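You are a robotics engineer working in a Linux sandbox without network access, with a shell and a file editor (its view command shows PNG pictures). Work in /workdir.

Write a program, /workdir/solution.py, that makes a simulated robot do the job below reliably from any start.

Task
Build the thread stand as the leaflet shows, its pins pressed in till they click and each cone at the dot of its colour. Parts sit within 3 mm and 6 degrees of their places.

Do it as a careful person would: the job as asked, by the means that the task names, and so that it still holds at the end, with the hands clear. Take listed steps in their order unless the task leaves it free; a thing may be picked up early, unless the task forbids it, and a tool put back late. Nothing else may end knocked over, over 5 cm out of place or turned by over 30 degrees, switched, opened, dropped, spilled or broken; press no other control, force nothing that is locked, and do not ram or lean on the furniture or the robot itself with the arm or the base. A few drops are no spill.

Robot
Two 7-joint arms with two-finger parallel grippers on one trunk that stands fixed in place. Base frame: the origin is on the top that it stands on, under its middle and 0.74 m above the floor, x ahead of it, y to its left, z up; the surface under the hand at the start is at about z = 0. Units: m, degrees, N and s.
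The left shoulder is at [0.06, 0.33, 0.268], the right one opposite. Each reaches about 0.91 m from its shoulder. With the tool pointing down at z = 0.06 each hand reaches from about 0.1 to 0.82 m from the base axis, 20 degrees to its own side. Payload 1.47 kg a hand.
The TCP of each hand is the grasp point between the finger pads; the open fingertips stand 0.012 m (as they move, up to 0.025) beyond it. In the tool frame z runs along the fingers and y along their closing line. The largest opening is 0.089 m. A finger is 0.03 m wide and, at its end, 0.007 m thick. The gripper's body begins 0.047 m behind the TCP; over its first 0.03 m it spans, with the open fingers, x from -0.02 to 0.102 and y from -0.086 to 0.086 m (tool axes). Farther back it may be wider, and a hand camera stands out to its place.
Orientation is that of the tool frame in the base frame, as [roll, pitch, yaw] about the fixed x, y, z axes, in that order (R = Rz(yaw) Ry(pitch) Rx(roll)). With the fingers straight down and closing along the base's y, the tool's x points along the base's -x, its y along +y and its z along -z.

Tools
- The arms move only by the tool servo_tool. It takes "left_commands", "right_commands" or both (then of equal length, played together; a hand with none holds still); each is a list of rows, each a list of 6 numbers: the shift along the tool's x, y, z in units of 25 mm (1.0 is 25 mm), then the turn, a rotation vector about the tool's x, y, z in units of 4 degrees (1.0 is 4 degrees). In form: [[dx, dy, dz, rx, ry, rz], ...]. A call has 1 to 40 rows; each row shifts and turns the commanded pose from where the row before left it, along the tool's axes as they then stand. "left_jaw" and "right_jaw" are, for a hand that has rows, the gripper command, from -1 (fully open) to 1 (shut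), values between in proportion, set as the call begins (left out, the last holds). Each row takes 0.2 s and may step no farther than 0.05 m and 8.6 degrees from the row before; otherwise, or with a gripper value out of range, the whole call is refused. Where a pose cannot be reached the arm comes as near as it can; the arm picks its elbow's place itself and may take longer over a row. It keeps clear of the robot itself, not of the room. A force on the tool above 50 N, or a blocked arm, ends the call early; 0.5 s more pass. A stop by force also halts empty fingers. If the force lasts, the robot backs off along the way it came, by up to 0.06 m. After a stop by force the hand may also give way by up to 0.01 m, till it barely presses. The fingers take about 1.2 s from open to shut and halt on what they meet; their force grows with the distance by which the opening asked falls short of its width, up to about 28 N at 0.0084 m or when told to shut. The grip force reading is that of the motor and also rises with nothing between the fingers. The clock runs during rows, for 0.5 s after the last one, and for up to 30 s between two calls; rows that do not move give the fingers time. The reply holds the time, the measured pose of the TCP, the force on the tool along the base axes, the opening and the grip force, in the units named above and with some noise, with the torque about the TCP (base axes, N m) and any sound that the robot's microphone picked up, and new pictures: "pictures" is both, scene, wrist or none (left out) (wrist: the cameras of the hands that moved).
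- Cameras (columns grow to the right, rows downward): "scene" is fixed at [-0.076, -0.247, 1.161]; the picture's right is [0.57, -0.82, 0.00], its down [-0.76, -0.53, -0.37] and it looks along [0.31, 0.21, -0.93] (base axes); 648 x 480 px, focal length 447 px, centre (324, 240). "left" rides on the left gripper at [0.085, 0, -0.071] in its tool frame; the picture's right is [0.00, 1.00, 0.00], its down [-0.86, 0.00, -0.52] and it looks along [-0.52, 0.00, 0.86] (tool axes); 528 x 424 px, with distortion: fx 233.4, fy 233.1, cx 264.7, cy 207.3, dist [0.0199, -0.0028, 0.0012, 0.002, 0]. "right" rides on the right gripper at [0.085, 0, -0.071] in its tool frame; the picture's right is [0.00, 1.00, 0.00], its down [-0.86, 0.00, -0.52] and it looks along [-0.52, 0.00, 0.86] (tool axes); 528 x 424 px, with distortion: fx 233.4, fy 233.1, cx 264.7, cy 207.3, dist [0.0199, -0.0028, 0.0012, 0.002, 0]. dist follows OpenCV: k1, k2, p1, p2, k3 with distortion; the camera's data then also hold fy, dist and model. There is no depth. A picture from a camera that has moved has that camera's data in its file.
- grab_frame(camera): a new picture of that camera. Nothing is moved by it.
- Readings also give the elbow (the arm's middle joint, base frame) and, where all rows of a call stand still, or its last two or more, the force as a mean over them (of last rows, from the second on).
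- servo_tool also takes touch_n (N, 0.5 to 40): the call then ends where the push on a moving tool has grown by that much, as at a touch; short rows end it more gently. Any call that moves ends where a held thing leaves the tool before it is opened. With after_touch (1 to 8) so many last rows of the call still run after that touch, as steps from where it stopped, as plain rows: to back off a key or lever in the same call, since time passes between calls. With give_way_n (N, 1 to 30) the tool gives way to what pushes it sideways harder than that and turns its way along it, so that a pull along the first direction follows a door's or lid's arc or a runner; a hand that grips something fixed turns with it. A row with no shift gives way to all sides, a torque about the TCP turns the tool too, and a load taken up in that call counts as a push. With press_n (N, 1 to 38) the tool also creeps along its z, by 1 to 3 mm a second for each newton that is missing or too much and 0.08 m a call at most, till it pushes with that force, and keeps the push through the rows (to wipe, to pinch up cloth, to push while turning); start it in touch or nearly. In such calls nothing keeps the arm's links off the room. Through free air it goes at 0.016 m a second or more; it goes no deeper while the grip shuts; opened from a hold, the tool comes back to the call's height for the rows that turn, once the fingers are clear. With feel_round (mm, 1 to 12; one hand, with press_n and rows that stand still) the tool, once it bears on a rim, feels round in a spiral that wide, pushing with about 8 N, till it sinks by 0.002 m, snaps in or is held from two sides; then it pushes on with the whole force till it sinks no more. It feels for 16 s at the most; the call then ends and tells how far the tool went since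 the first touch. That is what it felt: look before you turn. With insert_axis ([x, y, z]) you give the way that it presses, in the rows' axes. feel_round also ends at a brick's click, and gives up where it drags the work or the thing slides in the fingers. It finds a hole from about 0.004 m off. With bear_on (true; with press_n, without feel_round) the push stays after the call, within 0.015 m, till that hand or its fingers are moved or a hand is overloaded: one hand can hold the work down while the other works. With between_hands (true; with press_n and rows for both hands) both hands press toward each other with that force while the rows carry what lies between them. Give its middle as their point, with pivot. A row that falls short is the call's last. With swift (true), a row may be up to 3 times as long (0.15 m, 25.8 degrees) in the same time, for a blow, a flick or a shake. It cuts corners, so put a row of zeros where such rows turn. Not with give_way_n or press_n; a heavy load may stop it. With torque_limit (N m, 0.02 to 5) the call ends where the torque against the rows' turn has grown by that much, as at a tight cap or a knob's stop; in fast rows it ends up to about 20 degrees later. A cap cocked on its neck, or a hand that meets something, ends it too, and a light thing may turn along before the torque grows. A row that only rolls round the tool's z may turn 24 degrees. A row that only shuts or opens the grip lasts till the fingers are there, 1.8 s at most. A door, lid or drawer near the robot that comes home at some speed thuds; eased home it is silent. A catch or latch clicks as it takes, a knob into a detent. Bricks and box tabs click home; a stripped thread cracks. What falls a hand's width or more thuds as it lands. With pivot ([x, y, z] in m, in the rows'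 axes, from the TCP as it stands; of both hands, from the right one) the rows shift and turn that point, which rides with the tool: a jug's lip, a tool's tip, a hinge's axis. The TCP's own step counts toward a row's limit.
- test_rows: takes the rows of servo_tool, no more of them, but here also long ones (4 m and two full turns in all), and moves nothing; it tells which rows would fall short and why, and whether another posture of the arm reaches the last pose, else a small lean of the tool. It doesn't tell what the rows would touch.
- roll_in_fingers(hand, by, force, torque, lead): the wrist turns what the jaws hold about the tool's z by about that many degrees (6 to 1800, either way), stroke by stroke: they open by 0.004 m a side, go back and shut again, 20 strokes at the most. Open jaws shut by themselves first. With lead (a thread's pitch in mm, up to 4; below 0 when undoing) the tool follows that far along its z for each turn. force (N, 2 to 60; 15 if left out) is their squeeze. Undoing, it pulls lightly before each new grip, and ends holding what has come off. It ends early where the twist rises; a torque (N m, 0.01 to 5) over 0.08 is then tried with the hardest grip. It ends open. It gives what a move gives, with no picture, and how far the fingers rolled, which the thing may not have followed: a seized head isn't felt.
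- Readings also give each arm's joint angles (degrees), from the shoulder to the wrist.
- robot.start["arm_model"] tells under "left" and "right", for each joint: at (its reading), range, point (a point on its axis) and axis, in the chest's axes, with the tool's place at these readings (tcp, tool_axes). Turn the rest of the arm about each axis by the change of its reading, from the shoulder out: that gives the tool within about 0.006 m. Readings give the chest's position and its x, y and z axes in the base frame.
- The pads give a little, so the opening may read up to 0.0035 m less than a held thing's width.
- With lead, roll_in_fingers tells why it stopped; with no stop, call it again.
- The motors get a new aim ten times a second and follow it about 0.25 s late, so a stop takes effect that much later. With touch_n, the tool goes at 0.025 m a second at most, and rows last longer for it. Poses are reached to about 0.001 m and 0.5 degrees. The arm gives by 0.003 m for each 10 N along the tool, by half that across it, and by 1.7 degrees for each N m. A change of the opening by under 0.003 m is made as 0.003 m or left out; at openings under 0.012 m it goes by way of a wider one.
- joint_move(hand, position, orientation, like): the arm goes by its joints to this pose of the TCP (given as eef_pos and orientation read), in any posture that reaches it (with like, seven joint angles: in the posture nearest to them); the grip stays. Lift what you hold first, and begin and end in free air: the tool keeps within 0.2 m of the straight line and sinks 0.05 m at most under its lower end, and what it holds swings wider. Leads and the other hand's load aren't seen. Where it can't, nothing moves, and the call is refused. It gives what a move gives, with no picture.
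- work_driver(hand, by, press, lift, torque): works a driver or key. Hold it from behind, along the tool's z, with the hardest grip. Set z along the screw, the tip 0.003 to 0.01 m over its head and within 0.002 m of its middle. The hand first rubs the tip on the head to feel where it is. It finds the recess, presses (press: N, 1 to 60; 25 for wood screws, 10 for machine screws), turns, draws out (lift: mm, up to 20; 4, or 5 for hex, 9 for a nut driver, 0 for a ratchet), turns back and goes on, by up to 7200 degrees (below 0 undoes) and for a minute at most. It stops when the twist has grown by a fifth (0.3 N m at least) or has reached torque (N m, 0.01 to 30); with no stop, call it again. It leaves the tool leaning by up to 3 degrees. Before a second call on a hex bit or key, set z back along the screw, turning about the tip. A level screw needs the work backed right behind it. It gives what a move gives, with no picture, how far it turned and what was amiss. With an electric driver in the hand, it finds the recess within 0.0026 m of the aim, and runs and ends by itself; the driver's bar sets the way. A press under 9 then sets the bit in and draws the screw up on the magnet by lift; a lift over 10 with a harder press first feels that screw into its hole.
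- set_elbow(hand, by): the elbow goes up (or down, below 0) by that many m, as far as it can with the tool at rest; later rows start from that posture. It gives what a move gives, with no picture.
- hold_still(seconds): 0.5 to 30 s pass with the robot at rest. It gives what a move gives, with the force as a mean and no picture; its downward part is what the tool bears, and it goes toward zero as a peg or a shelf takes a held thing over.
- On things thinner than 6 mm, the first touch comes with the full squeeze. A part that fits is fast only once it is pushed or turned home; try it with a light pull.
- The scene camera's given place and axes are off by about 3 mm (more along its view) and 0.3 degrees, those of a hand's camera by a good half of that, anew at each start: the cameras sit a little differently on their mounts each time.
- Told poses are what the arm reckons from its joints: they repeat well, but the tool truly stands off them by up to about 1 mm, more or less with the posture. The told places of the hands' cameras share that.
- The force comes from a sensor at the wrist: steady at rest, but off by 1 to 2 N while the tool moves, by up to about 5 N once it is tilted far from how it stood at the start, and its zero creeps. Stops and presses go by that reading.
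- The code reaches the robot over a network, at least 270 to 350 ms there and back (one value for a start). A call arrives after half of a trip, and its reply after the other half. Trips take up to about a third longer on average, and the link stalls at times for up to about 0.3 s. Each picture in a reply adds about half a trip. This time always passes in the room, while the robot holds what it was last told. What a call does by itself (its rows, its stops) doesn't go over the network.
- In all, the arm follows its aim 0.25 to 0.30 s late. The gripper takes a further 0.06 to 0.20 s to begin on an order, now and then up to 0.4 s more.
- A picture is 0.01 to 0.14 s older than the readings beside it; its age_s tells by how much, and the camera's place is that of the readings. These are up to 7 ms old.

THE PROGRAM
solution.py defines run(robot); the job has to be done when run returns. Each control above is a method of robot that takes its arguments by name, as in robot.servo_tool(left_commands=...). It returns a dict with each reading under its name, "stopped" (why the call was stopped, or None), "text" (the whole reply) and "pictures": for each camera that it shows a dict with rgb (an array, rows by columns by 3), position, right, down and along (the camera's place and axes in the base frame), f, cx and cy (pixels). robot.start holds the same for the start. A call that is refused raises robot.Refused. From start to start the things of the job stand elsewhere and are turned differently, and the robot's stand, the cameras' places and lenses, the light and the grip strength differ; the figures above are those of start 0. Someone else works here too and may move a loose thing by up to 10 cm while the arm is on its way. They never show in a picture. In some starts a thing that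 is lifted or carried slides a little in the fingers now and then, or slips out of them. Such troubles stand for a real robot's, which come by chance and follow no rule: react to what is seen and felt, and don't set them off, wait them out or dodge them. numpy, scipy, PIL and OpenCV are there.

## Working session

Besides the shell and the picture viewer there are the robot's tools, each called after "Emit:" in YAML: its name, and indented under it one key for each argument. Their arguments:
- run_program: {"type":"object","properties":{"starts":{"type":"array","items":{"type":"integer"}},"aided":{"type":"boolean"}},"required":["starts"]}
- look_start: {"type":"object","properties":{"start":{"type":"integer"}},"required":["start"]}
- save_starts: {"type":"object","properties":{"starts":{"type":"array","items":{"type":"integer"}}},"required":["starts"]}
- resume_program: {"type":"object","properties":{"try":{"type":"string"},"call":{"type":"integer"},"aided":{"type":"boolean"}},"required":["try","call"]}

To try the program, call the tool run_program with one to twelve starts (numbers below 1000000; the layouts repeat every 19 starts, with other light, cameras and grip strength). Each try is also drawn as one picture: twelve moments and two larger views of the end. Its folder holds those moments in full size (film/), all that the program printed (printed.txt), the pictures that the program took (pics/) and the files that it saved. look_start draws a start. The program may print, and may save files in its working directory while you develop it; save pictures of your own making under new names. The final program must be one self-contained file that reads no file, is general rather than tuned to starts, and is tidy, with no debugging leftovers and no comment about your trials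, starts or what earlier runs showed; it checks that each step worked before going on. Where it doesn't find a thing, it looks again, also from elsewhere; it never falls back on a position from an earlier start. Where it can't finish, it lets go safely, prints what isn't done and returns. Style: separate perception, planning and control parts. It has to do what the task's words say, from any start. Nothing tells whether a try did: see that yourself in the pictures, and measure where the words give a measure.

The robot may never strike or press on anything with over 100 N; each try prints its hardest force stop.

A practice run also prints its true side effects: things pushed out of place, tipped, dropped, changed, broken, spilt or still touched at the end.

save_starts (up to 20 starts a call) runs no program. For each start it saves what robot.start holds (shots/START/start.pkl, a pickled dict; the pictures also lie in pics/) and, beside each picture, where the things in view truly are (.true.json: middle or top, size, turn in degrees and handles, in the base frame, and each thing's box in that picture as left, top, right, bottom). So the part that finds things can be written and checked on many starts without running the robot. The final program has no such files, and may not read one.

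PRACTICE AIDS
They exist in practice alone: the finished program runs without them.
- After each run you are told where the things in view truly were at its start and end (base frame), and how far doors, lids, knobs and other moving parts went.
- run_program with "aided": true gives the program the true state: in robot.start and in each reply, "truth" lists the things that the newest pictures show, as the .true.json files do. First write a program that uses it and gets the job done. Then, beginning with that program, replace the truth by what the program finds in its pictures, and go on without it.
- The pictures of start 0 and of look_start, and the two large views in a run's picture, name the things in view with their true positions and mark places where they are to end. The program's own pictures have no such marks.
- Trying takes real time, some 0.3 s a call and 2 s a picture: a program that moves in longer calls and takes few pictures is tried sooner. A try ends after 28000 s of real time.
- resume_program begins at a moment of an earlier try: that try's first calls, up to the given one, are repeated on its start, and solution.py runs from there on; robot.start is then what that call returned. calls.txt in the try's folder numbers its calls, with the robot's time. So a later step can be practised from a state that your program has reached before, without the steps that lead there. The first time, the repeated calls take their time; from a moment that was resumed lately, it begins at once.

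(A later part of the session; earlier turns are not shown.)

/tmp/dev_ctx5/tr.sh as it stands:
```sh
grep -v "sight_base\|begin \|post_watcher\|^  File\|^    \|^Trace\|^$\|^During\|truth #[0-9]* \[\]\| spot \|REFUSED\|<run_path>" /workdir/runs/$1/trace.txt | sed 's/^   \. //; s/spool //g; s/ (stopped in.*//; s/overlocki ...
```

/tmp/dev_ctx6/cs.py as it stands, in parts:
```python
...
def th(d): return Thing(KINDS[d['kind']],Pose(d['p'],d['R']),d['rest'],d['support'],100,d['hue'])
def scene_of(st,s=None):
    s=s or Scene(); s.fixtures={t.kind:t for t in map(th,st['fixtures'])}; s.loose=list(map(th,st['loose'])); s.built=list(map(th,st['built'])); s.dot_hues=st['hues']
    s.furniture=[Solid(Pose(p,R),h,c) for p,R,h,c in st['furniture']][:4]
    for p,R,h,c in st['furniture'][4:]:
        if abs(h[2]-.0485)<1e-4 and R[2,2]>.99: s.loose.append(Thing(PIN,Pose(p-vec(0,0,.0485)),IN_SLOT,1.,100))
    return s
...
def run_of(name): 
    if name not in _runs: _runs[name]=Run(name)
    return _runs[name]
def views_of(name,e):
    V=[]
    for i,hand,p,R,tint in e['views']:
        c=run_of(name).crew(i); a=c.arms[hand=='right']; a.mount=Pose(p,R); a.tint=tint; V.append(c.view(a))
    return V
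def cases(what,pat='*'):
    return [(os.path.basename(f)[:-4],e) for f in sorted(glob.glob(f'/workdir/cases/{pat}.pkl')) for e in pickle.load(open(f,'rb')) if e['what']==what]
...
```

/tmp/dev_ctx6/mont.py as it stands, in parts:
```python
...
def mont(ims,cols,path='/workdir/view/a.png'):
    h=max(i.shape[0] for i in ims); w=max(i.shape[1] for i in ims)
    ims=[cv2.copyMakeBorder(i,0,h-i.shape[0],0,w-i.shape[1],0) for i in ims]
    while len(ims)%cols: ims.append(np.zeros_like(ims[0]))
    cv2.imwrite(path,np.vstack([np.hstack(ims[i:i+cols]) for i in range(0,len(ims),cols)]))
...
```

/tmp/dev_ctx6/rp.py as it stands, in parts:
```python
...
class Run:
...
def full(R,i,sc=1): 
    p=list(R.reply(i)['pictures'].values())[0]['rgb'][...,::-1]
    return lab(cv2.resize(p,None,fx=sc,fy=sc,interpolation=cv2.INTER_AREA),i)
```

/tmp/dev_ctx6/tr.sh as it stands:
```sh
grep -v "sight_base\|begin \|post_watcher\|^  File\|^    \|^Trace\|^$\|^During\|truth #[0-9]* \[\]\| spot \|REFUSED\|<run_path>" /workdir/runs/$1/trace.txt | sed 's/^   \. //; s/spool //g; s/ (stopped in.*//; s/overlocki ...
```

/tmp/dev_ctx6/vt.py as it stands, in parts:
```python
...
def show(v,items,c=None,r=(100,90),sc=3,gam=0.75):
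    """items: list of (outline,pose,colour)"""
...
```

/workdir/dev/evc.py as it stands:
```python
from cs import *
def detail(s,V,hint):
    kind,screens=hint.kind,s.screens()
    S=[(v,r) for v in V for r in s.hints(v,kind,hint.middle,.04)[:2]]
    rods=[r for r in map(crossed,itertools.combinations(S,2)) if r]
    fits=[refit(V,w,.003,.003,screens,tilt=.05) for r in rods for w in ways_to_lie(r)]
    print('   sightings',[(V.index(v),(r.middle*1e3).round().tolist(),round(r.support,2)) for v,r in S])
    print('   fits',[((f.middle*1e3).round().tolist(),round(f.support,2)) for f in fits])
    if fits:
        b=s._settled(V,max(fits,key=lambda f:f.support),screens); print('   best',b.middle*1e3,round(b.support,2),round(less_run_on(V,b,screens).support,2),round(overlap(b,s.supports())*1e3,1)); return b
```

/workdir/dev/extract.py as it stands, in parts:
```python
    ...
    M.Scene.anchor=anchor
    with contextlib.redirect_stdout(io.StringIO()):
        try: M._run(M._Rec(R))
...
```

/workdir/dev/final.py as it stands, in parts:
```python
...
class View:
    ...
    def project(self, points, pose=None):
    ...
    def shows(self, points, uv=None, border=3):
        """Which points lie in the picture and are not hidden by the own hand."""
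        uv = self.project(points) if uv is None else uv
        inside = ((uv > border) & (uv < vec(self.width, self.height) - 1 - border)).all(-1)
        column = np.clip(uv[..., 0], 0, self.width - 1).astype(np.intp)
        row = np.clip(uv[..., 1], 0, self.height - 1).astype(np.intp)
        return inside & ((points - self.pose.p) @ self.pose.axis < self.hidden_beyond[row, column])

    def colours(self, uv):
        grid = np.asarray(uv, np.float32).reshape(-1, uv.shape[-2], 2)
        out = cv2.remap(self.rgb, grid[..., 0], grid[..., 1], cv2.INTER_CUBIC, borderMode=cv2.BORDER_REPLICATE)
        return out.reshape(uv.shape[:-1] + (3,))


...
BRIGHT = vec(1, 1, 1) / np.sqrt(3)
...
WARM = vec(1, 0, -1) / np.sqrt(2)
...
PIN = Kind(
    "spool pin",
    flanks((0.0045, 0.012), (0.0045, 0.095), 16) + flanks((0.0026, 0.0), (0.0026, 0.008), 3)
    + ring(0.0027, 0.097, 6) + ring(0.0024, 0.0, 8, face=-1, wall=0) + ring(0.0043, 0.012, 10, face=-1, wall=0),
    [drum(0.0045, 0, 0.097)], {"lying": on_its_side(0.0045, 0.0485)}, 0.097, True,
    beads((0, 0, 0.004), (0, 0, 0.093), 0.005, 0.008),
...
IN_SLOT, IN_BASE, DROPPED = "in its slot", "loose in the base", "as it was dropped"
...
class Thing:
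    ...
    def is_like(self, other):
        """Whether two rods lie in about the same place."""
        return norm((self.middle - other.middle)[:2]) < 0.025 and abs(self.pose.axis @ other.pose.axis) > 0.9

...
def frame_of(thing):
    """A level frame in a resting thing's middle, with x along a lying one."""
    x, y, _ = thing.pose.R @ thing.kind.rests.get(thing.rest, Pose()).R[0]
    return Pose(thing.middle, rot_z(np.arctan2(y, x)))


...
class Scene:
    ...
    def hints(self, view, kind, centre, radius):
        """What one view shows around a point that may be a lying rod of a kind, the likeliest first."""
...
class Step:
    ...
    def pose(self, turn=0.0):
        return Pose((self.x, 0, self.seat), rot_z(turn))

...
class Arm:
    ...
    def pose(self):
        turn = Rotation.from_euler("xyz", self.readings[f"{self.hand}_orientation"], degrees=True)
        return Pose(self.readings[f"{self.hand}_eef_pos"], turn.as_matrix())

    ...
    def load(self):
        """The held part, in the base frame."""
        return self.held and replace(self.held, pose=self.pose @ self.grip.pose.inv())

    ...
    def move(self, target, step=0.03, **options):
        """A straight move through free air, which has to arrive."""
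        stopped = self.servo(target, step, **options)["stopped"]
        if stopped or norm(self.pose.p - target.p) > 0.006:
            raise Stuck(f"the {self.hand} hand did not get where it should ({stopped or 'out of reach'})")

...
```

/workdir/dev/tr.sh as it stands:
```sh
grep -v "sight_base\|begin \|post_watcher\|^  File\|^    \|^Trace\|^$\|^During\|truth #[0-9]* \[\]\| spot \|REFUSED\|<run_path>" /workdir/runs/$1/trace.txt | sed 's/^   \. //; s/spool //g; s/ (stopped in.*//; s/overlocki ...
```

View /workdir/view/a.png

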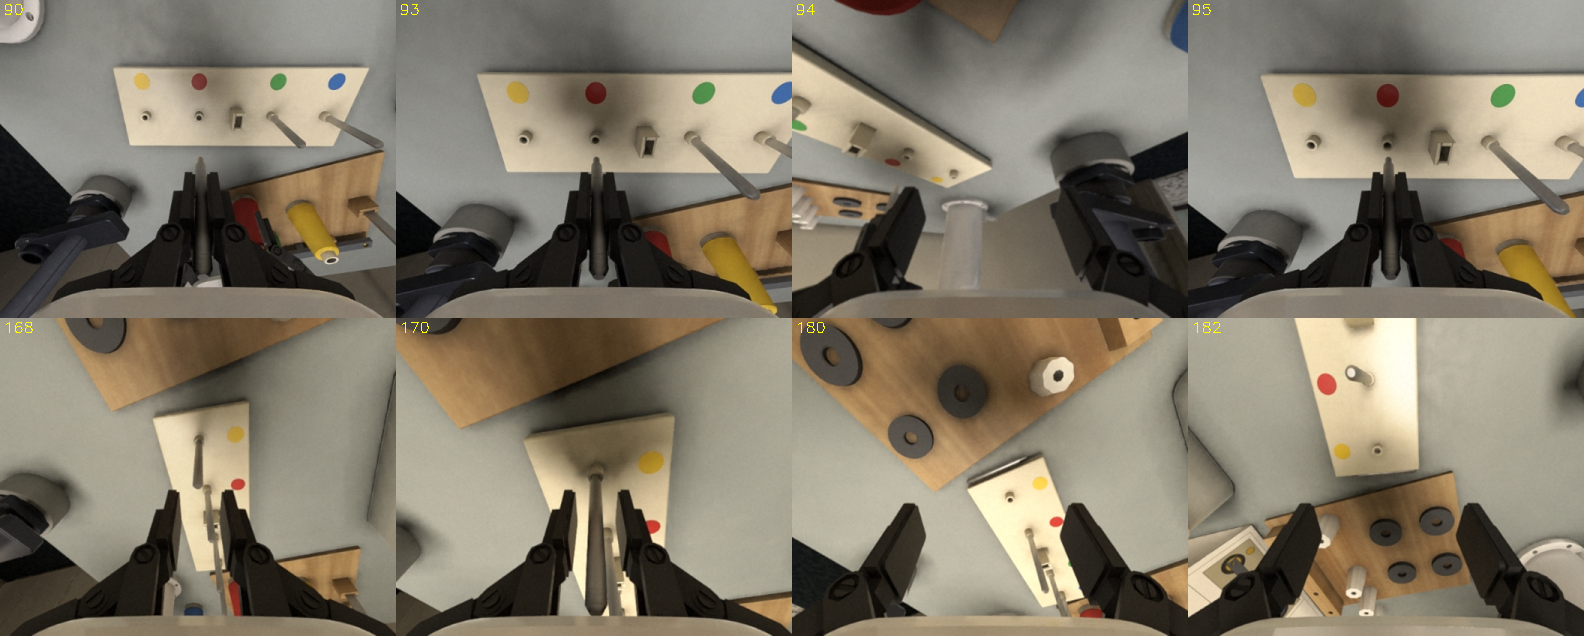

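```bash
cd /workdir/dev; ./py <<'E'
from rp import *
R=Run('020_start103')
for i in range(101,107):
    n,k,r=R.log[i]; print(i,n,{a:(b if 'comm' not in a else (len(b),np.sum(b,0)[:3]*25)) for a,b in k.items()},np.array(r['left_eef_pos'])*1e3,r['left_force'],r['left_orientation'],(r['stopped'] or '')[:150])
E
cd ..; for s in 105 111; do echo == $s; sh dev/tr.sh 020_start$s 150 | grep -v "sight \|feel_to 20N" | tac | awk '{print} /: done/{n++; if(n==1) exit}' | tac | uniq | head -40; done
```

```text
101 servo_tool {'touch_n': 5, 'left_commands': (7, array([ 0.18, -0.06, 18.  ]))} [240.5 102.6  86. ] [-0.1, -0.9, -2.8] [179.8, 0.8, 70.6] stopped in row 6 (left hand): the force on the tool changed by as much as was asked; the commanded pose now lies on the row's line, as far along as th
102 servo_tool {'touch_n': 14, 'left_commands': (9, array([ 0.35, -0.09, 25.  ]))} [240.4 102.5  82.5] [-0.1, -0.5, -5.7] [179.9, 0.7, 70.6] stopped in row 4 (left hand): the force on the tool changed by as much as was asked; the commanded pose now lies on the row's line, as far along as th
103 servo_tool {'touch_n': 26, 'left_commands': (8, array([ 0.26, -0.04, 21.5 ]))} [240.7 100.5  70.3] [-9.3, 3.4, 17.1] [-179.8, 0.7, 70.4] 
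104 servo_tool {'left_commands': (2, array([0., 0., 0.])), 'left_jaw': 0.392575928008999} [240.5 100.5  70.3] [-0.2, -0.1, -0.1] [-179.7, 0.6, 70.4] 
105 servo_tool {'pictures': 'wrist', 'left_commands': (5, array([ -0.,  -0., -60.]))} [240.3 103.3 122.9] [-0.4, 0.1, -0.4] [179.9, 0.3, 70.4] 
106 servo_tool {'touch_n': 20, 'left_commands': (8, array([ -0.21,   0.07, -40.  ]))} [240.6 104.  162.9] [-0.2, -0.1, -0.4] [179.9, 0.4, 70.4] 
== 105
cone holder 3: done
#399 feel_to 5N left 0.4 z 0.0416 F[-0.9, 0.5, 0.1] w0.0508
#399 take cone holder/st [443.3 538.6  20.1] s0.54/50 d [-0.1 -0.4 -0.1]
#400 close_on left w0.0348 g24.6 lean 0 hold [ 0.  0. 29.] play 0.018
INJECT #402 way cone holder [491.3 383.6 152.3]
cone holder 4: the cone holder has slipped out of the left hand
cone holder 4: neither hand can get at the cone holder
Giving up: 10 attempts at the cone holder 4 have failed. Not done: cone holder 4, cone 1, cone 2, cone 3, cone 4, mast, guide.
== 111
cone holder 3: done
#862 feel_to 5N left -0.5 z 0.0418 F[1.5, -1.2, 0.4] w0.0512
#862 take cone holder/st [471.9 384.5  21.4] s0.42/51 d [ 0.7 -1.   0.1]
#863 close_on left w0.034 g27.7 lean 0 hold [ 0.  0. 29.] play 0.018
#870 refit_held cone holder d[-0.7 -0.2  1.3] r[-0.3  0.6 -0. ] foot[ 0.   0.5 -1.3] s0.49/135 TRUE[-0.2  0.3 -0.4] t1
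#873 feel_to 5N left 13.5 z 0.1646 F[0.9, -1.3, 1.9] w0.034
#876 feel_to 5N left 12.9 z 0.1640 F[1.3, -1.5, 1.7] w0.034
#879 feel_to 5N left -0.2 z 0.1509 F[1.1, -0.9, 0.1] w0.034
#880 feel_to 5N left 6.9 z 0.0790 F[0.8, -1.2, 1.7] w0.034
#881 feel_to 12N left 6.1 z 0.0781 F[-1.0, -2.6, 12.1] w0.034
cone holder 4: the left hand did not get where it should (out of reach)
#892 feel_to 5N left 0.7 z 0.0441 F[-1.1, -0.2, 0.4] w0.0
#893 feel_to 5N left 7.0 z 0.0441 F[-1.1, 0.2, 0.3] w0.0
#894 shove cone holder/ly [379.9  69.1  33. ] s0.00/35
#902 feel_to 5N left -0.6 z 0.0429 F[0.8, -1.1, 0.0] w0.0
#903 feel_to 5N left 2.7 z 0.0440 F[1.4, -0.2, 0.8] w0.0
#904 feel_to 5N left 46.9 z 0.0433 F[1.1, -1.1, 0.6] w0.0
#905 shove cone holder/ly [382.9  71.2  33.2] s0.00/35
#914 feel_to 5N left 3.0 z 0.0478 F[-1.0, -1.1, 1.8] w0.0512
cone holder 4: the fingers met something on their way to the cone holder
cone holder 4: neither hand can get at the cone holder
Giving up: 10 attempts at the cone holder 4 have failed. Not done: cone holder 4, cone 1, cone 2, cone 3, cone 4, mast, guide.
```

```bash
cd /workdir; sh dev/tr.sh 020_start111 170 | grep -v "sight \|feel_to 20N\| take \|confirm.*no$" | head -60 | cut -c1-150; grep "spot cone holder" runs/020_start105/trace.txt | tail -1 | cut -c1-200
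```

```text
#0 spot_fixture pin board [367.3 168.9   0. ]
#0 spot_fixture cone board [ 363.2 -504.7    0. ]
#0 spot_fixture base [ 252.5 -171.6    0. ]
#11 fit_mount 4 views [-1.8 -1.4 -1.1] [-1.6 -5.2 -1.8] s0.83 base [ 254.2 -171.7   -0.1]
#23 fit_mount 4 views [ 0.6  0.3 -0.7] [-1.7 -0.4  0.3] s0.91 base [ 253.3 -171.8    0.8]
#29 adjust_board pin board [365.6 165.1   0. ]
#35 adjust_board cone board [ 365.  -504.1    0. ]
#39 feel_to 5N left -0.0 z 0.0725 F[0.2, -0.1, 0.6] w0.0272
#40 close_on left w0.0088 g27.9 lean 0 hold [ 0.  0. 52.] play 0.018
INJECT #41 lift pin [501.4  63.5 172.3]
pin 1: the pin has slipped out of the left hand
#52 feel_to 5N left 0.3 z 0.0726 F[-0.2, -0.2, 0.5] w0.0267
#53 close_on left w0.0088 g27.6 lean 0 hold [ 0.  0. 52.] play 0.018
#57 feel_to 5N left 11.3 z 0.0805 F[-0.2, -0.3, 1.1] w0.0088
#58 gauge hold [ 0.   0.  51.3]
#68 refit_held pin d[1.7 0.7 0.2] r[ 0.3  0.1 -0. ] foot[ 1.8  0.6 -0.2] s0.84/136
#71 feel_to 5N left 11.7 z 0.0898 F[0.4, -0.1, 0.3] w0.0088
#72 feel_round the left tool went since the first touch: [-0.0006, 0.0001, -0.0045] | heard: snap | stopped in row 3 (left hand): it sank and bears ag
#75 sight_built pin 2v d[-1.7  1.5 -1.9] tilt 3.2 s0.75/102
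pin 1: done
#79 feel_to 5N left -0.0 z 0.0728 F[0.1, -0.2, 0.4] w0.0267
#80 close_on left w0.0088 g27.9 lean 0 hold [ 0.  0. 52.] play 0.018
INJECT #82 way pin [445.7 -29.9 200.9]
pin 2: the pin has slipped out of the left hand
#95 confirm 2v hint pin/ly [413.9 -71.8   9. ] s0.98/0 -> pin/ly [411.2 -75.7   4.5] s0.62/102
#99 feel_to 5N left 0.4 z 0.0265 F[-0.4, -0.3, 0.0] w0.0267
#100 close_on right w0.0088 g27.7 lean 90 hold [ 0.  0. 16.] play 0.018
#105 refit_held pin d[ 2.4 -0.5 -0.7] r[0.  0.8 1.7] foot[ 0.  -2.3 -1. ] s0.64/59
#107 feel_to 5N left 0.3 z 0.4090 F[0.2, -0.4, -0.2] w0.0267
#108 close_on left w0.0088 g27.9 lean 0 hold [ 0.  0. 75.] play 0.018
#110 hand_over right True
#114 feel_to 5N left 12.3 z 0.1046 F[0.2, -0.3, 0.2] w0.0088
#115 gauge hold [-0.  -0.  75.3]
#133 refit_held pin d[-2.1 -0.3 54.1] r[  0.  178.7   0. ] foot[-0.1  0.8 96.5] s0.80/176
pin 2: it has slid too far in the fingers
#144 refit_held pin d[ 0.5  0.4 -0.9] r[-0.7  0.4 -0. ] foot[0.1 1.  0. ] s0.52/73
#146 feel_to 5N left 0.3 z 0.4048 F[-0.6, -0.4, -0.1] w0.0267
#147 close_on right w0.0088 g28.0 lean 45 hold [ 0.  0. 75.] play 0.018
#149 hand_over left True
#154 feel_to 5N left 11.9 z 0.1007 F[-0.5, -1.0, 1.2] w0.0088
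#155 gauge hold [ 0.  0. 75.]
#168 refit_held pin d[-0.8  0.9 -0.4] r[ 0.1  1.1 -0.1] foot[ 1.3 -0.5  0.8] s0.82/203
#171 feel_to 5N left 5.3 z 0.1040 F[0.0, 0.4, -1.7] w0.0088
#172 feel_to 14N left 11.9 z 0.1006 F[-1.2, -0.7, 0.2] w0.0088 click
#175 sight_built pin 2v d[-0.   0.2  0.8] tilt 2.7 s0.84/100
pin 2: done
#180 feel_to 5N left -0.2 z 0.0728 F[1.1, -0.4, 0.2] w0.0267
#181 close_on left w0.0088 g27.9 lean 0 hold [ 0.  0. 52.] play 0.018
#192 refit_held pin d[0.6 1.1 0.4] r[-0.2 -0.3 -0. ] foot[ 1.2  0.5 -0.4] s0.72/145
#195 feel_to 5N left 6.9 z 0.0851 F[1.2, -1.4, -1.1] w0.0088
#196 feel_to 14N left 19.6 z 0.0806 F[1.7, -1.8, -0.7] w0.0088 click
#199 sight_built pin 2v d[-2.1 -0.  -2.2] tilt 0.2 s0.80/102
pin 3: done
#203 feel_to 5N left 0.2 z 0.0729 F[1.0, -0.2, -0.1] w0.0267
#204 close_on left w0.0088 g28.1 lean 0 hold [ 0.  0. 52.] play 0.018
#215 refit_held pin d[0.5 0.7 0.3] r[-0.4 -0.4 -0. ] foot[ 1.   0.2 -0.3] s0.74/142 TRUE[-0.6  0.8  0.9] t0
#218 feel_to 5N left 9.9 z 0.0881 F[1.5, -1.3, -4.0] w0.0088
#219 feel_round the left tool went since the first touch: [0.0015, 0.0034, -0.0047]
pin 4: the pin does not go in
#223 feel_to 5N left 97.0 z 0.1666 F[1.8, 1.7, -9.3] w0.0088
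   . #409 spot cone holder/ly [485.3 347.   16.1] s0.65/37
```

```bash
cd /workdir; sh dev/tr.sh 020_start111 170 | grep -v "sight \| take \|confirm.*no$" | awk '/#218 /{p=1} p' | head -36 | cut -c1-160; cd dev; ./py <<'E'
from rp import *
R=Run('020_start111')
print(R.log[219][2]['text'][:1500])
for i in range(217,228):
    n,k,r=R.log[i]; print(i,n,{a:(b if 'comm' not in a else (len(b),np.sum(b,0)[:3]*25)) for a,b in k.items() if a not in('like','orientation','insert_axis')},np.array(r['left_eef_pos'])*1e3,r['left_force'],(r['stopped'] or '')[:80])
E
```

```text
#218 feel_to 5N left 9.9 z 0.0881 F[1.5, -1.3, -4.0] w0.0088
#219 feel_round the left tool went since the first touch: [0.0015, 0.0034, -0.0047]
pin 4: the pin does not go in
#220 feel_to 20N left 2.9 z 0.1988 F[0.6, -1.8, -13.3] w0.0088
#221 feel_to 20N left 0.6 z 0.1682 F[-0.5, -0.3, 0.2] w0.0267
#223 feel_to 5N left 97.0 z 0.1666 F[1.8, 1.7, -9.3] w0.0088
#224 feel_to 20N left 1.1 z 0.2855 F[1.3, -1.3, -14.7] w0.0092
#224 gauge hold [  0.5  -0.9 137.3]
pin 4: the base is not where it was
#226 spot_fixture base False
#229 spot_fixture base False
#231 spot_fixture base False
#233 spot_fixture base False
#235 spot_fixture base False
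#237 spot_fixture base False
pin 4: the base is nowhere to be seen
#240 feel_to 5N left 137.2 z 0.2918 F[1.4, -2.5, -13.0] w0.0092
pin 4: the pin has slipped out of the left hand
#242 has_fallen_into_place yes
pin 4: done
#246 feel_to 5N left -0.6 z 0.0320 F[0.3, -0.8, 0.1] w0.0715
#247 close_on left w0.0496 g2.3 lean 0 hold [0. 0. 4.] play 0.018
INJECT #248 lift felt pad [247.3 110.8 126.1]
felt pad 1: the felt pad has slipped out of the left hand
felt pad 1: a cone holder is not where it was
#265 feel_to 5N left 2.0 z 0.0349 F[0.2, -0.6, 1.0] w0.072
#267 feel_to 20N left -0.1 z 0.0950 F[0.6, -0.8, -0.1] w0.072
felt pad 1: the felt pad is not between the fingers
#268 feel_to 20N left -0.3 z 0.1552 F[0.4, -0.8, 0.2] w0.072
#276 feel_to 5N left -0.2 z 0.0322 F[0.5, -0.9, -0.1] w0.072
#277 close_on left w0.0491 g3.9 lean 0 hold [0. 0. 4.] play 0.018
felt pad 1: the base is not where it was
#280 spot_fixture base False
#282 spot_fixture base [270.4 -38.3   0. ]
#298 refit_held felt pad d[-0.3  0.6  0.4] r[ 0.5 -0.2 -0. ] foot[-0.2 -0.7 -0.4] s0.42/191 TRUE[-0.1  0.3  0.6] t0
#301 feel_to 5N left -0.5 z 0.1296 F[0.5, -0.9, -0.3] w0.0491
time: 548.1
left_eef_pos: [0.2679, -0.0352, 0.0817]
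left_orientation: [-178.0, -0.9, 94.3]
left_force: [0.1, -0.4, 5.1]
left_mean force: [-0.31, -1.38, 7.17]
left_wrist_torque: [0.15, 0.18, -0.03]
left_opening: 0.0088
left_grip_force: 28.1
left_joint angles: [-41.6, -32.5, 99.5, 133.8, 44.5, 51.9, 121.7]
left_elbow: [-0.029, 0.1821, 0.51]
right_eef_pos: [0.3793, -0.1269, 0.1286]
right_orientation: [180.0, 25.0, -89.9]
right_force: [-0.3, -0.3, 0.0]
right_mean force: [-0.35, -0.25, 0.17]
right_wrist_torque: [0.04, -0.08, -0.03]
right_opening: 0.0267
right_grip_force: 0.2
right_joint angles: [22.3, -13.2, 1.6, 152.3, 40.4, 37.3, 81.9]
right_elbow: [0.045, -0.3347, 0.565]
left joints allow a turn about the tool's z of: [320.0, -60.0]
the left tool went since the first touch: [0.0015, 0.0034, -0.0047]
chest position: [-0.0, -0.0001, 0.268]
chest axes: [[1.0, 0.0, 0.0], [0.0, 1.0, 0.0], [0.0, 0.0, 1.0]]
217 servo_tool {'left_commands': (1, array([-0.07,  0.07, 10.  ]))} [265.9 -38.5  95.9] [0.9, -0.3, -0.8] 
218 servo_tool {'touch_n': 5, 'left_commands': (7, array([-0.13,  0.12, 18.  ]))} [266.1 -38.1  88.1] [1.5, -1.3, -4.0] stopped in row 5 (left hand): the force on the tool changed by as much as was as
219 servo_tool {'press_n': 10, 'feel_round': 4, 'left_commands': (3, array([0., 0., 0.]))} [267.9 -35.2  81.7] [0.1, -0.4, 5.1] 
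220 servo_tool {'touch_n': 20, 'left_commands': (24, array([   1.88,   -4.19, -119.91]))} [266.5 -33.2 198.8] [0.6, -1.8, -13.3] 
221 servo_tool {'touch_n': 20, 'right_commands': (9, array([-16.9 ,   0.  , -36.25]))} [266.3 -33.1 198.7] [0.5, -2.1, -12.8] 
222 joint_move {'hand': 'left', 'position': [0.24050062551473236, -0.03543037240181868, 0.20957923845381365]} [240.4 -34.5 209.8] [1.8, -0.1, -11.7] 
223 servo_tool {'touch_n': 5, 'left_commands': (36, array([ -1.  ,   0.91, 139.99]))} [240.6 -33.5 166.6] [1.8, 1.7, -9.3] stopped in row 13 (left hand): the force on the tool changed by as much as was a
224 servo_tool {'touch_n': 20, 'left_commands': (24, array([   0.21,   -0.63, -120.  ]))} [240.3 -35.9 285.5] [1.3, -1.3, -14.7] 
225 joint_move {'hand': 'left', 'position': [0.2662159844641022, -0.03825843650625366, 0.29460046123245276]} [266.1 -38.3 294.3] [1.1, -1.7, -14.6] 
226 servo_tool {'pictures': 'wrist', 'left_commands': (2, array([0., 0., 0.]))} [266.  -37.7 294.3] [1.0, -2.2, -14.5] 
227 joint_move {'hand': 'right', 'position': [0.36183757916188664, -0.19839768522665477, 0.31345887251350146]} [266.  -37.7 294.4] [1.1, -2.1, -14.5] 
```

```bash
cd /workdir/dev; ./py <<'E'
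from rp import *
R=Run('020_start111')
for i in range(215,250):
    r=R.log[i][2]
    if isinstance(r,dict):
        for l in r['text'].splitlines():
            if l.startswith('heard'): print(i,l)
for i in (239,240,241): n,k,r=R.log[i]; print(i,n,np.array(r['left_eef_pos'])*1e3,r['left_force'],r['left_opening'],(r['stopped'] or '')[:80])
import collections
H=collections.Counter()
for f in glob.glob('/workdir/runs/0[12][0789]_*/log.pkl'):
    for n,k,r in pickle.load(open(f,'rb')):
        if isinstance(r,dict):
            for l in r['text'].splitlines():
                if l.startswith('heard'): H[l]+=1
            if 'feel_round' in k: H['FR '+re.sub(r'[-\d.]+','N',(r['stopped'] or 'none'))[:110]+(' +snap' if 'snap' in r['text'] else '')]+=1
print(*H.most_common(),sep='\n')
E
cd ..; sh dev/tr.sh 020_start106 170 | grep -v "feel_to 20N\|confirm.*no$" | awk '/INJECT/{p=1} p' | uniq | cut -c1-150 | head -50
```

```text
241 heard: snap, thud
239 joint_move [240.7 -34.7 294. ] [2.1, -2.3, -11.8] 0.0092 
240 servo_tool [240.4 -35.  291.8] [1.4, -2.5, -13.0] 0.0092 stopped in row 3 (left hand): the force on the tool changed by as much as was as
241 servo_tool [241.5 -35.5 352.3] [0.5, -0.7, 0.0] 0.0 stopped in row 12 (left hand): the held thing left the tool; the commanded pose 
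INJECT #45 slide 32
#46 close_on left w0.009 g27.7 lean 0 hold [ 0.  0. 52.] play 0.018
pin 1: the pin has slipped out of the left hand
#67 confirm 2v hint pin/ly [ 474.6 -178.8    9. ] s0.58/0 -> pin/ly [ 497.7 -153.4    4.5] s0.59/92
#71 sight pin/ly [ 497.3 -150.2    4.5] s0.50/56 d [-0.4  3.1  0. ] up0.03
#72 sight pin/ly [ 500.2 -150.8    4.5] s0.59/112 d [ 2.9 -0.5  0. ] up0.02
#73 feel_to 5N left 25.3 z 0.0521 F[-0.1, -0.1, 0.4] w0.0269
pin 1: the fingers met something on their way to the pin
#180 sight pin/in [499.2 181.8  57.6] s0.84/32 d [-0.4 -0.1  0.1] up1.00
#181 sight pin/in [499.1 181.7  57.5] s0.82/64 d [-0.1 -0.2 -0. ] up1.00
#182 feel_to 5N left -0.6 z 0.0724 F[-0.1, 0.0, 0.3] w0.0269
#182 take pin/in [498.8 181.9  57.6] s0.87/30 d [-0.3  0.3  0. ]
#183 close_on left w0.009 g27.8 lean 0 hold [ 0.  0. 52.] play 0.018
#186 feel_to 5N left 11.9 z 0.0806 F[0.1, 0.2, 0.7] w0.009
#187 gauge hold [-0.  -0.  51.9]
#198 refit_held pin d[-0.2 -0.   0.2] r[ 0.5  0.2 -0. ] foot[ 0.3  0.3 -0.2] s0.77/123
#201 feel_to 5N left 6.2 z 0.0846 F[0.9, -0.9, -4.4] w0.009
#202 feel_to 14N left 19.3 z 0.0803 F[1.3, -1.2, -1.1] w0.009 click
#205 sight_built pin 2v d[ 0.6  1.2 -0.2] tilt 0.3 s0.82/102
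pin 1: done
#207 sight pin/in [499.  248.4  57.5] s0.96/32 d [-0.6 -0.5 -0. ] up1.00
#208 sight pin/in [498.9 248.5  57.3] s0.93/64 d [-0.   0.1 -0.2] up1.00
#209 feel_to 5N left -0.3 z 0.0725 F[-0.2, -0.1, 0.0] w0.0269
#209 take pin/in [497.8 248.8  57.1] s0.88/31 d [-1.2  0.3 -0.2]
#210 close_on left w0.009 g28.2 lean 0 hold [ 0.  0. 52.] play 0.018
INJECT #221 station pin [262.4 -66.4  93.6]
pin 2: the pin has slipped out of the left hand
#238 sight pin/as [256.1 -70.7  65.2] s0.63/51 d [ 1.1 -0.4 -0.1] up1.00
#239 sight pin/as [256.5 -70.4  65. ] s0.64/93 d [ 0.5  0.3 -0.2] up1.00
#240 feel_to 5N left 0.1 z 0.0806 F[0.2, -0.4, 0.0] w0.0275
#240 take pin/as [258.8 -68.9  64.1] s0.76/37 d [ 2.2  1.5 -1. ]
#241 close_on right w0.009 g27.9 lean 0 hold [ 0.  0. 52.] play 0.018
#244 feel_to 5N left 1.9 z 0.0711 F[0.4, -0.4, 0.4] w0.009
#245 gauge hold [ 0.  -0.  41.9]
#250 feel_to 3N left 2.9 z 0.0363 F[0.0, -0.3, -1.0] w0.009
#253 put_down [ 420.4 -184.2   33.1]
pin 2: the right hand cannot get to the place
#261 confirm 2v hint pin/ly [ 419.6 -173.1    9. ] s1.00/0 -> pin/ly [ 421.1 -175.3    4.5] s0.65/108
#263 sight pin/lo [262.3 -67.5  68.4] s0.31/42 d [-0.8 -1.   1. ] up1.00
pin 2: a pin is not where it was
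#275 confirm 4v hint pin/ly [ 189.8 -152.4    9. ] s0.55/0 -> pin/ly [ 193.1 -126.7   21.5] s0.50/184
#279 sight pin/ly [ 192.6 -126.3   21.5] s0.43/56 d [-0.5  0.4  0. ] up-0.02
#280 sight pin/ly [ 192.3 -126.4   21.5] s0.41/112 d [-0.3 -0.1 -0. ] up-0.03
#281 feel_to 5N left 0.1 z 0.0441 F[0.0, -0.2, 0.3] w0.0272
#281 take pin/ly [ 191.9 -126.1   21.5] s0.49/56 d [-0.3  0.3 -0. ]
pin 2: the fingers did not close on the pin
#311 confirm 2v hint pin/ly [ 418.6 -168.9    9. ] s1.00/0 -> pin/ly [ 192.3 -126.4   21.5] s0.00/184
#315 confirm 2v hint pin/ly [ 420.5 -174.7    9. ] s1.00/0 -> pin/ly [ 192.3 -126.4   21.5] s0.00/184
#331 sight pin/lo [260.8 -67.6  64.4] s0.33/43 d [ 0.2  0.1 -1. ] up1.00
pin 2: a pin is not where it wasTraceback (most recent call last):
  File "/tmp/_s.py", line 14, in <module>
    for n,k,r in pickle.load(open(f,'rb')):
        ^^^^^
ValueError: too many values to unpack (expected 3)
```

```bash
cd /workdir/dev; (timeout 560 python3 extract.py sol020.py 020_start101 020_start105 020_start109 020_start100 > /tmp/e1.txt 2>&1 &) ; sed -i 's/^    with contextlib.redirect_stdout(io.StringIO()):/    R.stop=int(os.environ.get("STOP",10**9))\n    with contextlib.redirect_stdout(io.StringIO()):/' extract.py; STOP=520 timeout 560 python3 extract.py sol020.py 020_start106 2>&1 | tail -2; sleep 100; cat /tmp/e1.txt; cd ..; sh dev/tr.sh 020_start106 170 | grep -v "feel_to 20N\|confirm.*no$" | awk '/#331 sight/{p=1} p' | grep -v "^#.* \(sight\|take\|feel_to\|refit\)" | uniq | cut -c1-150 | head -40
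```

```text
020_start106 ended RuntimeError('generator raised StopIteration') 521 2276
020_start106 135 521 2276
020_start101 31 184 185
020_start105 53 411 412
pin 2: a pin is not where it was
#407 close_on right w0.009 g28.1 lean 90 hold [ 0.  0. 16.] play 0.018
#416 close_on left w0.009 g28.1 lean 0 hold [ 0.  0. 75.] play 0.018
#418 hand_over right True
#422 gauge hold [ 0.   0.  75.5]
pin 2: done
#447 close_on left w0.009 g28.1 lean 0 hold [ 0.  0. 52.] play 0.018
pin 3: done
#524 confirm 3v hint pin/ly [ 209.  -495.8    9. ] s0.61/0 -> pin/ly [ 209.8 -536.8   13.5] s0.59/102
pin 4: the fingers did not close on the pin
#780 confirm 2v hint pin/ly [ 176.5 -248.9    9. ] s0.44/0 -> pin/ly [ 176.8 -246.6   21.5] s0.55/93
pin 4: the fingers did not close on the pin
#807 confirm 2v hint pin/ly [ 178.3 -235.2    9. ] s0.79/0 -> pin/ly [ 176.7 -246.3   21.5] s0.54/93
pin 4: the fingers did not close on the pin
#1183 confirm 2v hint pin/ly [ 181.  -222.1    9. ] s0.42/0 -> pin/ly [ 178.3 -235.2   21.5] s0.51/93
pin 4: the fingers did not close on the pin
#1493 confirm 3v hint pin/ly [ 185.3 -187.7    9. ] s0.37/0 -> pin/ly [ 182.1 -205.6   21.5] s0.52/144
pin 4: the left hand did not get where it should (out of reach)
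pin 4: the fingers did not close on the pin
Giving up: no pin is to be seen. Not done: pin 4, felt pad 1, felt pad 2, felt pad 3, felt pad 4, cone holder 1, cone holder 2, cone holder 3, cone ho
```

```bash
cd /workdir/dev; ./py <<'E'
from cs import *
ims=[]; n='020_start106'
for _,e in cases('confirm',n):
    if e['ok'] and e['i'] in (67,275):
        V=views_of(n,e); b=[th(x) for x in e['after']['loose'] if x['kind']=='spool pin' and x['rest']=='lying'][0]
        ims+=[lab(show(v,[(PIN.outline,b.pose,(0,255,0))],c=b.middle,r=(65,55),sc=3),e['i']) for v in V[:2]]
for nn in (n,'020_start101'):
  for _,e in cases('spot',nn):
    if e['kind']=='spool pin':
        T=[th(x) for x in e['after']['loose'] if x['kind']=='spool pin' and x['rest'] in (IN_BASE,DROPPED) and x['support']>.5]
        if T and not [x for x in e['before']['loose'] if x['kind']=='spool pin' and x['rest'] in (IN_BASE,DROPPED) and x['support']>.5]:
            print(nn,e['i'],[(t.rest,t.middle*1e3,round(t.support,2)) for t in T])
            if len(ims)<12: ims+=[lab(show(v,[(PIN.outline,T[0].pose,(0,255,0))],c=T[0].middle,r=(65,55),sc=3),e['i']) for v in views_of(nn,e)]
mont(ims,4)
E
```

```text
020_start106 232 [('as it was dropped', array([262.46, -67.13,  65.45]), 0.85)]
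020_start106 328 [('loose in the base', array([260.67, -67.77,  65.35]), 0.57)]
020_start106 352 [('loose in the base', array([ 242.05, -175.33,   68.3 ]), 0.68)]
020_start101 166 [('as it was dropped', array([298.61,   9.8 ,  65.62]), 0.87)]
```

View /workdir/view/a.png

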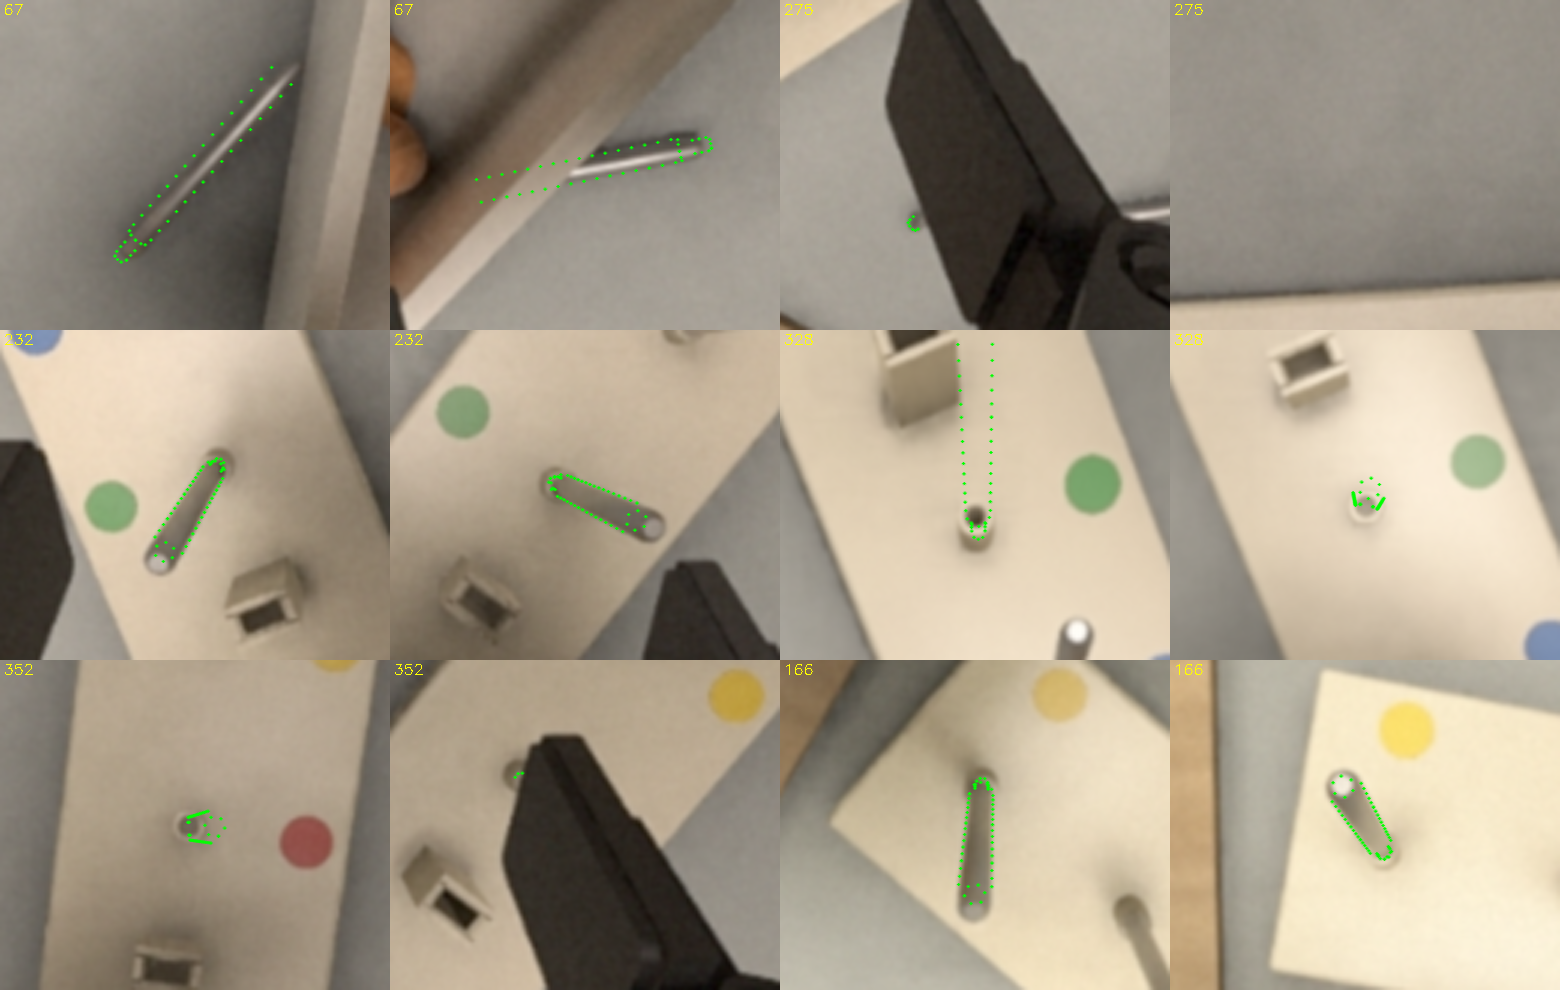

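```bash
cd /workdir/dev; cat /tmp/e1.txt; (STOP=1500 timeout 570 python3 extract.py sol020.py 020_start106 > /tmp/e2.txt 2>&1 &); grep -h "confirm" ../runs/020_*/trace.txt | grep -v "no$" | wc -l;  grep "confirm" ../runs/020_*/trace.txt | grep -v "no$" | sed 's/.*start//; s/.trace.txt: *\. / /; s/spool //g; s/confirm //' | cut -c1-120; sleep 420; cat /tmp/e1.txt /tmp/e2.txt
```

```text
020_start101 31 184 185
020_start105 53 411 412
14
101 #182 2v hint pin/ly [296.9  53.    9. ] s0.91/0 -> pin/ly [311.1  52.3  19.2] s0.53/92
104 #119 2v hint pin/ly [422.2 239.1   9. ] s1.00/0 -> pin/ly [423.3 238.5   4.5] s0.83/98
106 #67 2v hint pin/ly [ 474.6 -178.8    9. ] s0.58/0 -> pin/ly [ 497.7 -153.4    4.5] s0.59/92
106 #261 2v hint pin/ly [ 419.6 -173.1    9. ] s1.00/0 -> pin/ly [ 421.1 -175.3    4.5] s0.65/108
106 #275 4v hint pin/ly [ 189.8 -152.4    9. ] s0.55/0 -> pin/ly [ 193.1 -126.7   21.5] s0.50/184
106 #311 2v hint pin/ly [ 418.6 -168.9    9. ] s1.00/0 -> pin/ly [ 192.3 -126.4   21.5] s0.00/184
106 #315 2v hint pin/ly [ 420.5 -174.7    9. ] s1.00/0 -> pin/ly [ 192.3 -126.4   21.5] s0.00/184
106 #524 3v hint pin/ly [ 209.  -495.8    9. ] s0.61/0 -> pin/ly [ 209.8 -536.8   13.5] s0.59/102
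106 #780 2v hint pin/ly [ 176.5 -248.9    9. ] s0.44/0 -> pin/ly [ 176.8 -246.6   21.5] s0.55/93
106 #807 2v hint pin/ly [ 178.3 -235.2    9. ] s0.79/0 -> pin/ly [ 176.7 -246.3   21.5] s0.54/93
106 #1183 2v hint pin/ly [ 181.  -222.1    9. ] s0.42/0 -> pin/ly [ 178.3 -235.2   21.5] s0.51/93
106 #1493 3v hint pin/ly [ 185.3 -187.7    9. ] s0.37/0 -> pin/ly [ 182.1 -205.6   21.5] s0.52/144
110 #521 2v hint mast/ly [370.7 -96.8   8.5] s0.77/46 -> mast/ly [371.8 -95.7  13. ] s0.78/104
111 #95 2v hint pin/ly [413.9 -71.8   9. ] s0.98/0 -> pin/ly [411.2 -75.7   4.5] s0.62/102
020_start101 31 184 185
020_start105 53 411 412
020_start109 103 671 672
020_start100 67 680 681
020_start106 ended RuntimeError('generator raised StopIteration') 1501 2276
020_start106 465 1501 2276
```

```bash
cd /workdir/dev
./py <<'E'
from evc import *
def shine_along(v,rod):
    fr=frame_of(rod); a=np.arange(-.044,.0441,.001); w=np.arange(-.009,.0091,.001)
    P=rod.middle+w[:,None,None]*fr.R[:,1]+a[None,:,None]*rod.pose.axis
    seen=v.shows(P); im=np.log((v.colours(v.project(P))+20)/v.tint)
    im=cv2.blur(np.dstack([im@np.column_stack([BRIGHT,WARM]),seen]).astype(np.float32),(7,1)); b=im[...,0]
    sh=np.clip((b-np.maximum(np.roll(b,4,0),np.roll(b,-4,0)))/.1,0,1)*(im[...,2]>.99)*(im[...,1]<.17)
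    return float(sh[6:13].max(0).mean())
for n,e in cases('confirm'):
    if e['hint']['kind']!='spool pin' or not e['ok']: continue
    s=scene_of(e['before']); V=views_of(n,e); old=[tuple(x['p']) for x in e['before']['loose']]
    b=[th(x) for x in e['after']['loose'] if x['kind']=='spool pin' and tuple(x['p']) not in old][0]
    S=[[round(r.support,2) for r in s.hints(v,PIN,th(e['hint']).middle,.04)[:2] if r.is_like(b)] for v in V]
    print(n[-3:],e['i'],b.middle*1e3,round(b.support,2),'sight',S,'shine',[round(shine_along(v,b),2) for v in V])
E
```

```text
t88 105 [262.24  -8.71  19.64] 0.63 sight [[1.0], [0.5]] shine [1.0, 0.57]
t88 171 [255.02 -21.51  22.04] 0.8 sight [[0.92], [0.51]] shine [0.83, 0.65]
t88 191 [239.58 121.34   4.31] 0.73 sight [[1.0], [0.99]] shine [0.99, 1.0]
101 182 [311.06  52.31  19.23] 0.53 sight [[1.0], [0.48]] shine [0.94, 0.44]
106 67 [ 497.7  -153.35    4.5 ] 0.59 sight [[1.0], [0.68]] shine [1.0, 0.69]
106 261 [ 421.09 -175.28    4.5 ] 0.65 sight [[0.84], [0.98]] shine [0.83, 1.0]
106 275 [ 193.09 -126.69   21.5 ] 0.5 sight [[0.5, 0.45], [], [0.47], [0.44]] shine [0.48, 0.32, 0.2, 0.67]
106 311 [ 421.16 -174.77    4.5 ] 0.65 sight [[0.82], [1.0]] shine [0.83, 1.0]
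106 315 [ 421.05 -175.6     4.5 ] 0.74 sight [[0.98, 0.48], [0.98]] shine [0.97, 1.0]
106 524 [ 209.85 -536.79   13.5 ] 0.59 sight [[], [0.43], [0.64]] shine [0.0, 0.48, 0.11]
106 780 [ 176.77 -246.63   21.5 ] 0.55 sight [[0.88, 0.69], [0.38]] shine [0.85, 0.48]
106 807 [ 176.67 -246.34   21.5 ] 0.54 sight [[0.9], [0.52]] shine [0.92, 0.62]
106 1183 [ 178.29 -235.22   21.5 ] 0.51 sight [[0.9], [0.4]] shine [0.89, 0.46]
106 1493 [ 182.08 -205.57   21.5 ] 0.52 sight [[0.51], [0.51, 0.51], [0.52]] shine [0.53, 0.71, 0.4]
```

```bash
cd /workdir/dev; ./py <<'E'
from evc import *
ims=[]
for n,e in cases('confirm'):
    if e['hint']['kind']!='spool pin' or not e['ok'] or e['i'] not in (182,780,1493): continue
    V=views_of(n,e); old=[tuple(x['p']) for x in e['before']['loose']]
    b=[th(x) for x in e['after']['loose'] if x['kind']=='spool pin' and tuple(x['p']) not in old][0]
    ims+=[lab(show(v,[(PIN.outline[::5],b.pose,(0,255,0))],c=b.middle,r=(65,55),sc=3),e['i']) for v in V[:2]]
R=run_of('020_start106'); 
ims+=[lab(cv2.resize(full(R,i),(390,330)),i) for i in (71,73)]
mont(ims,4)
E
```

```text
(no output)
```

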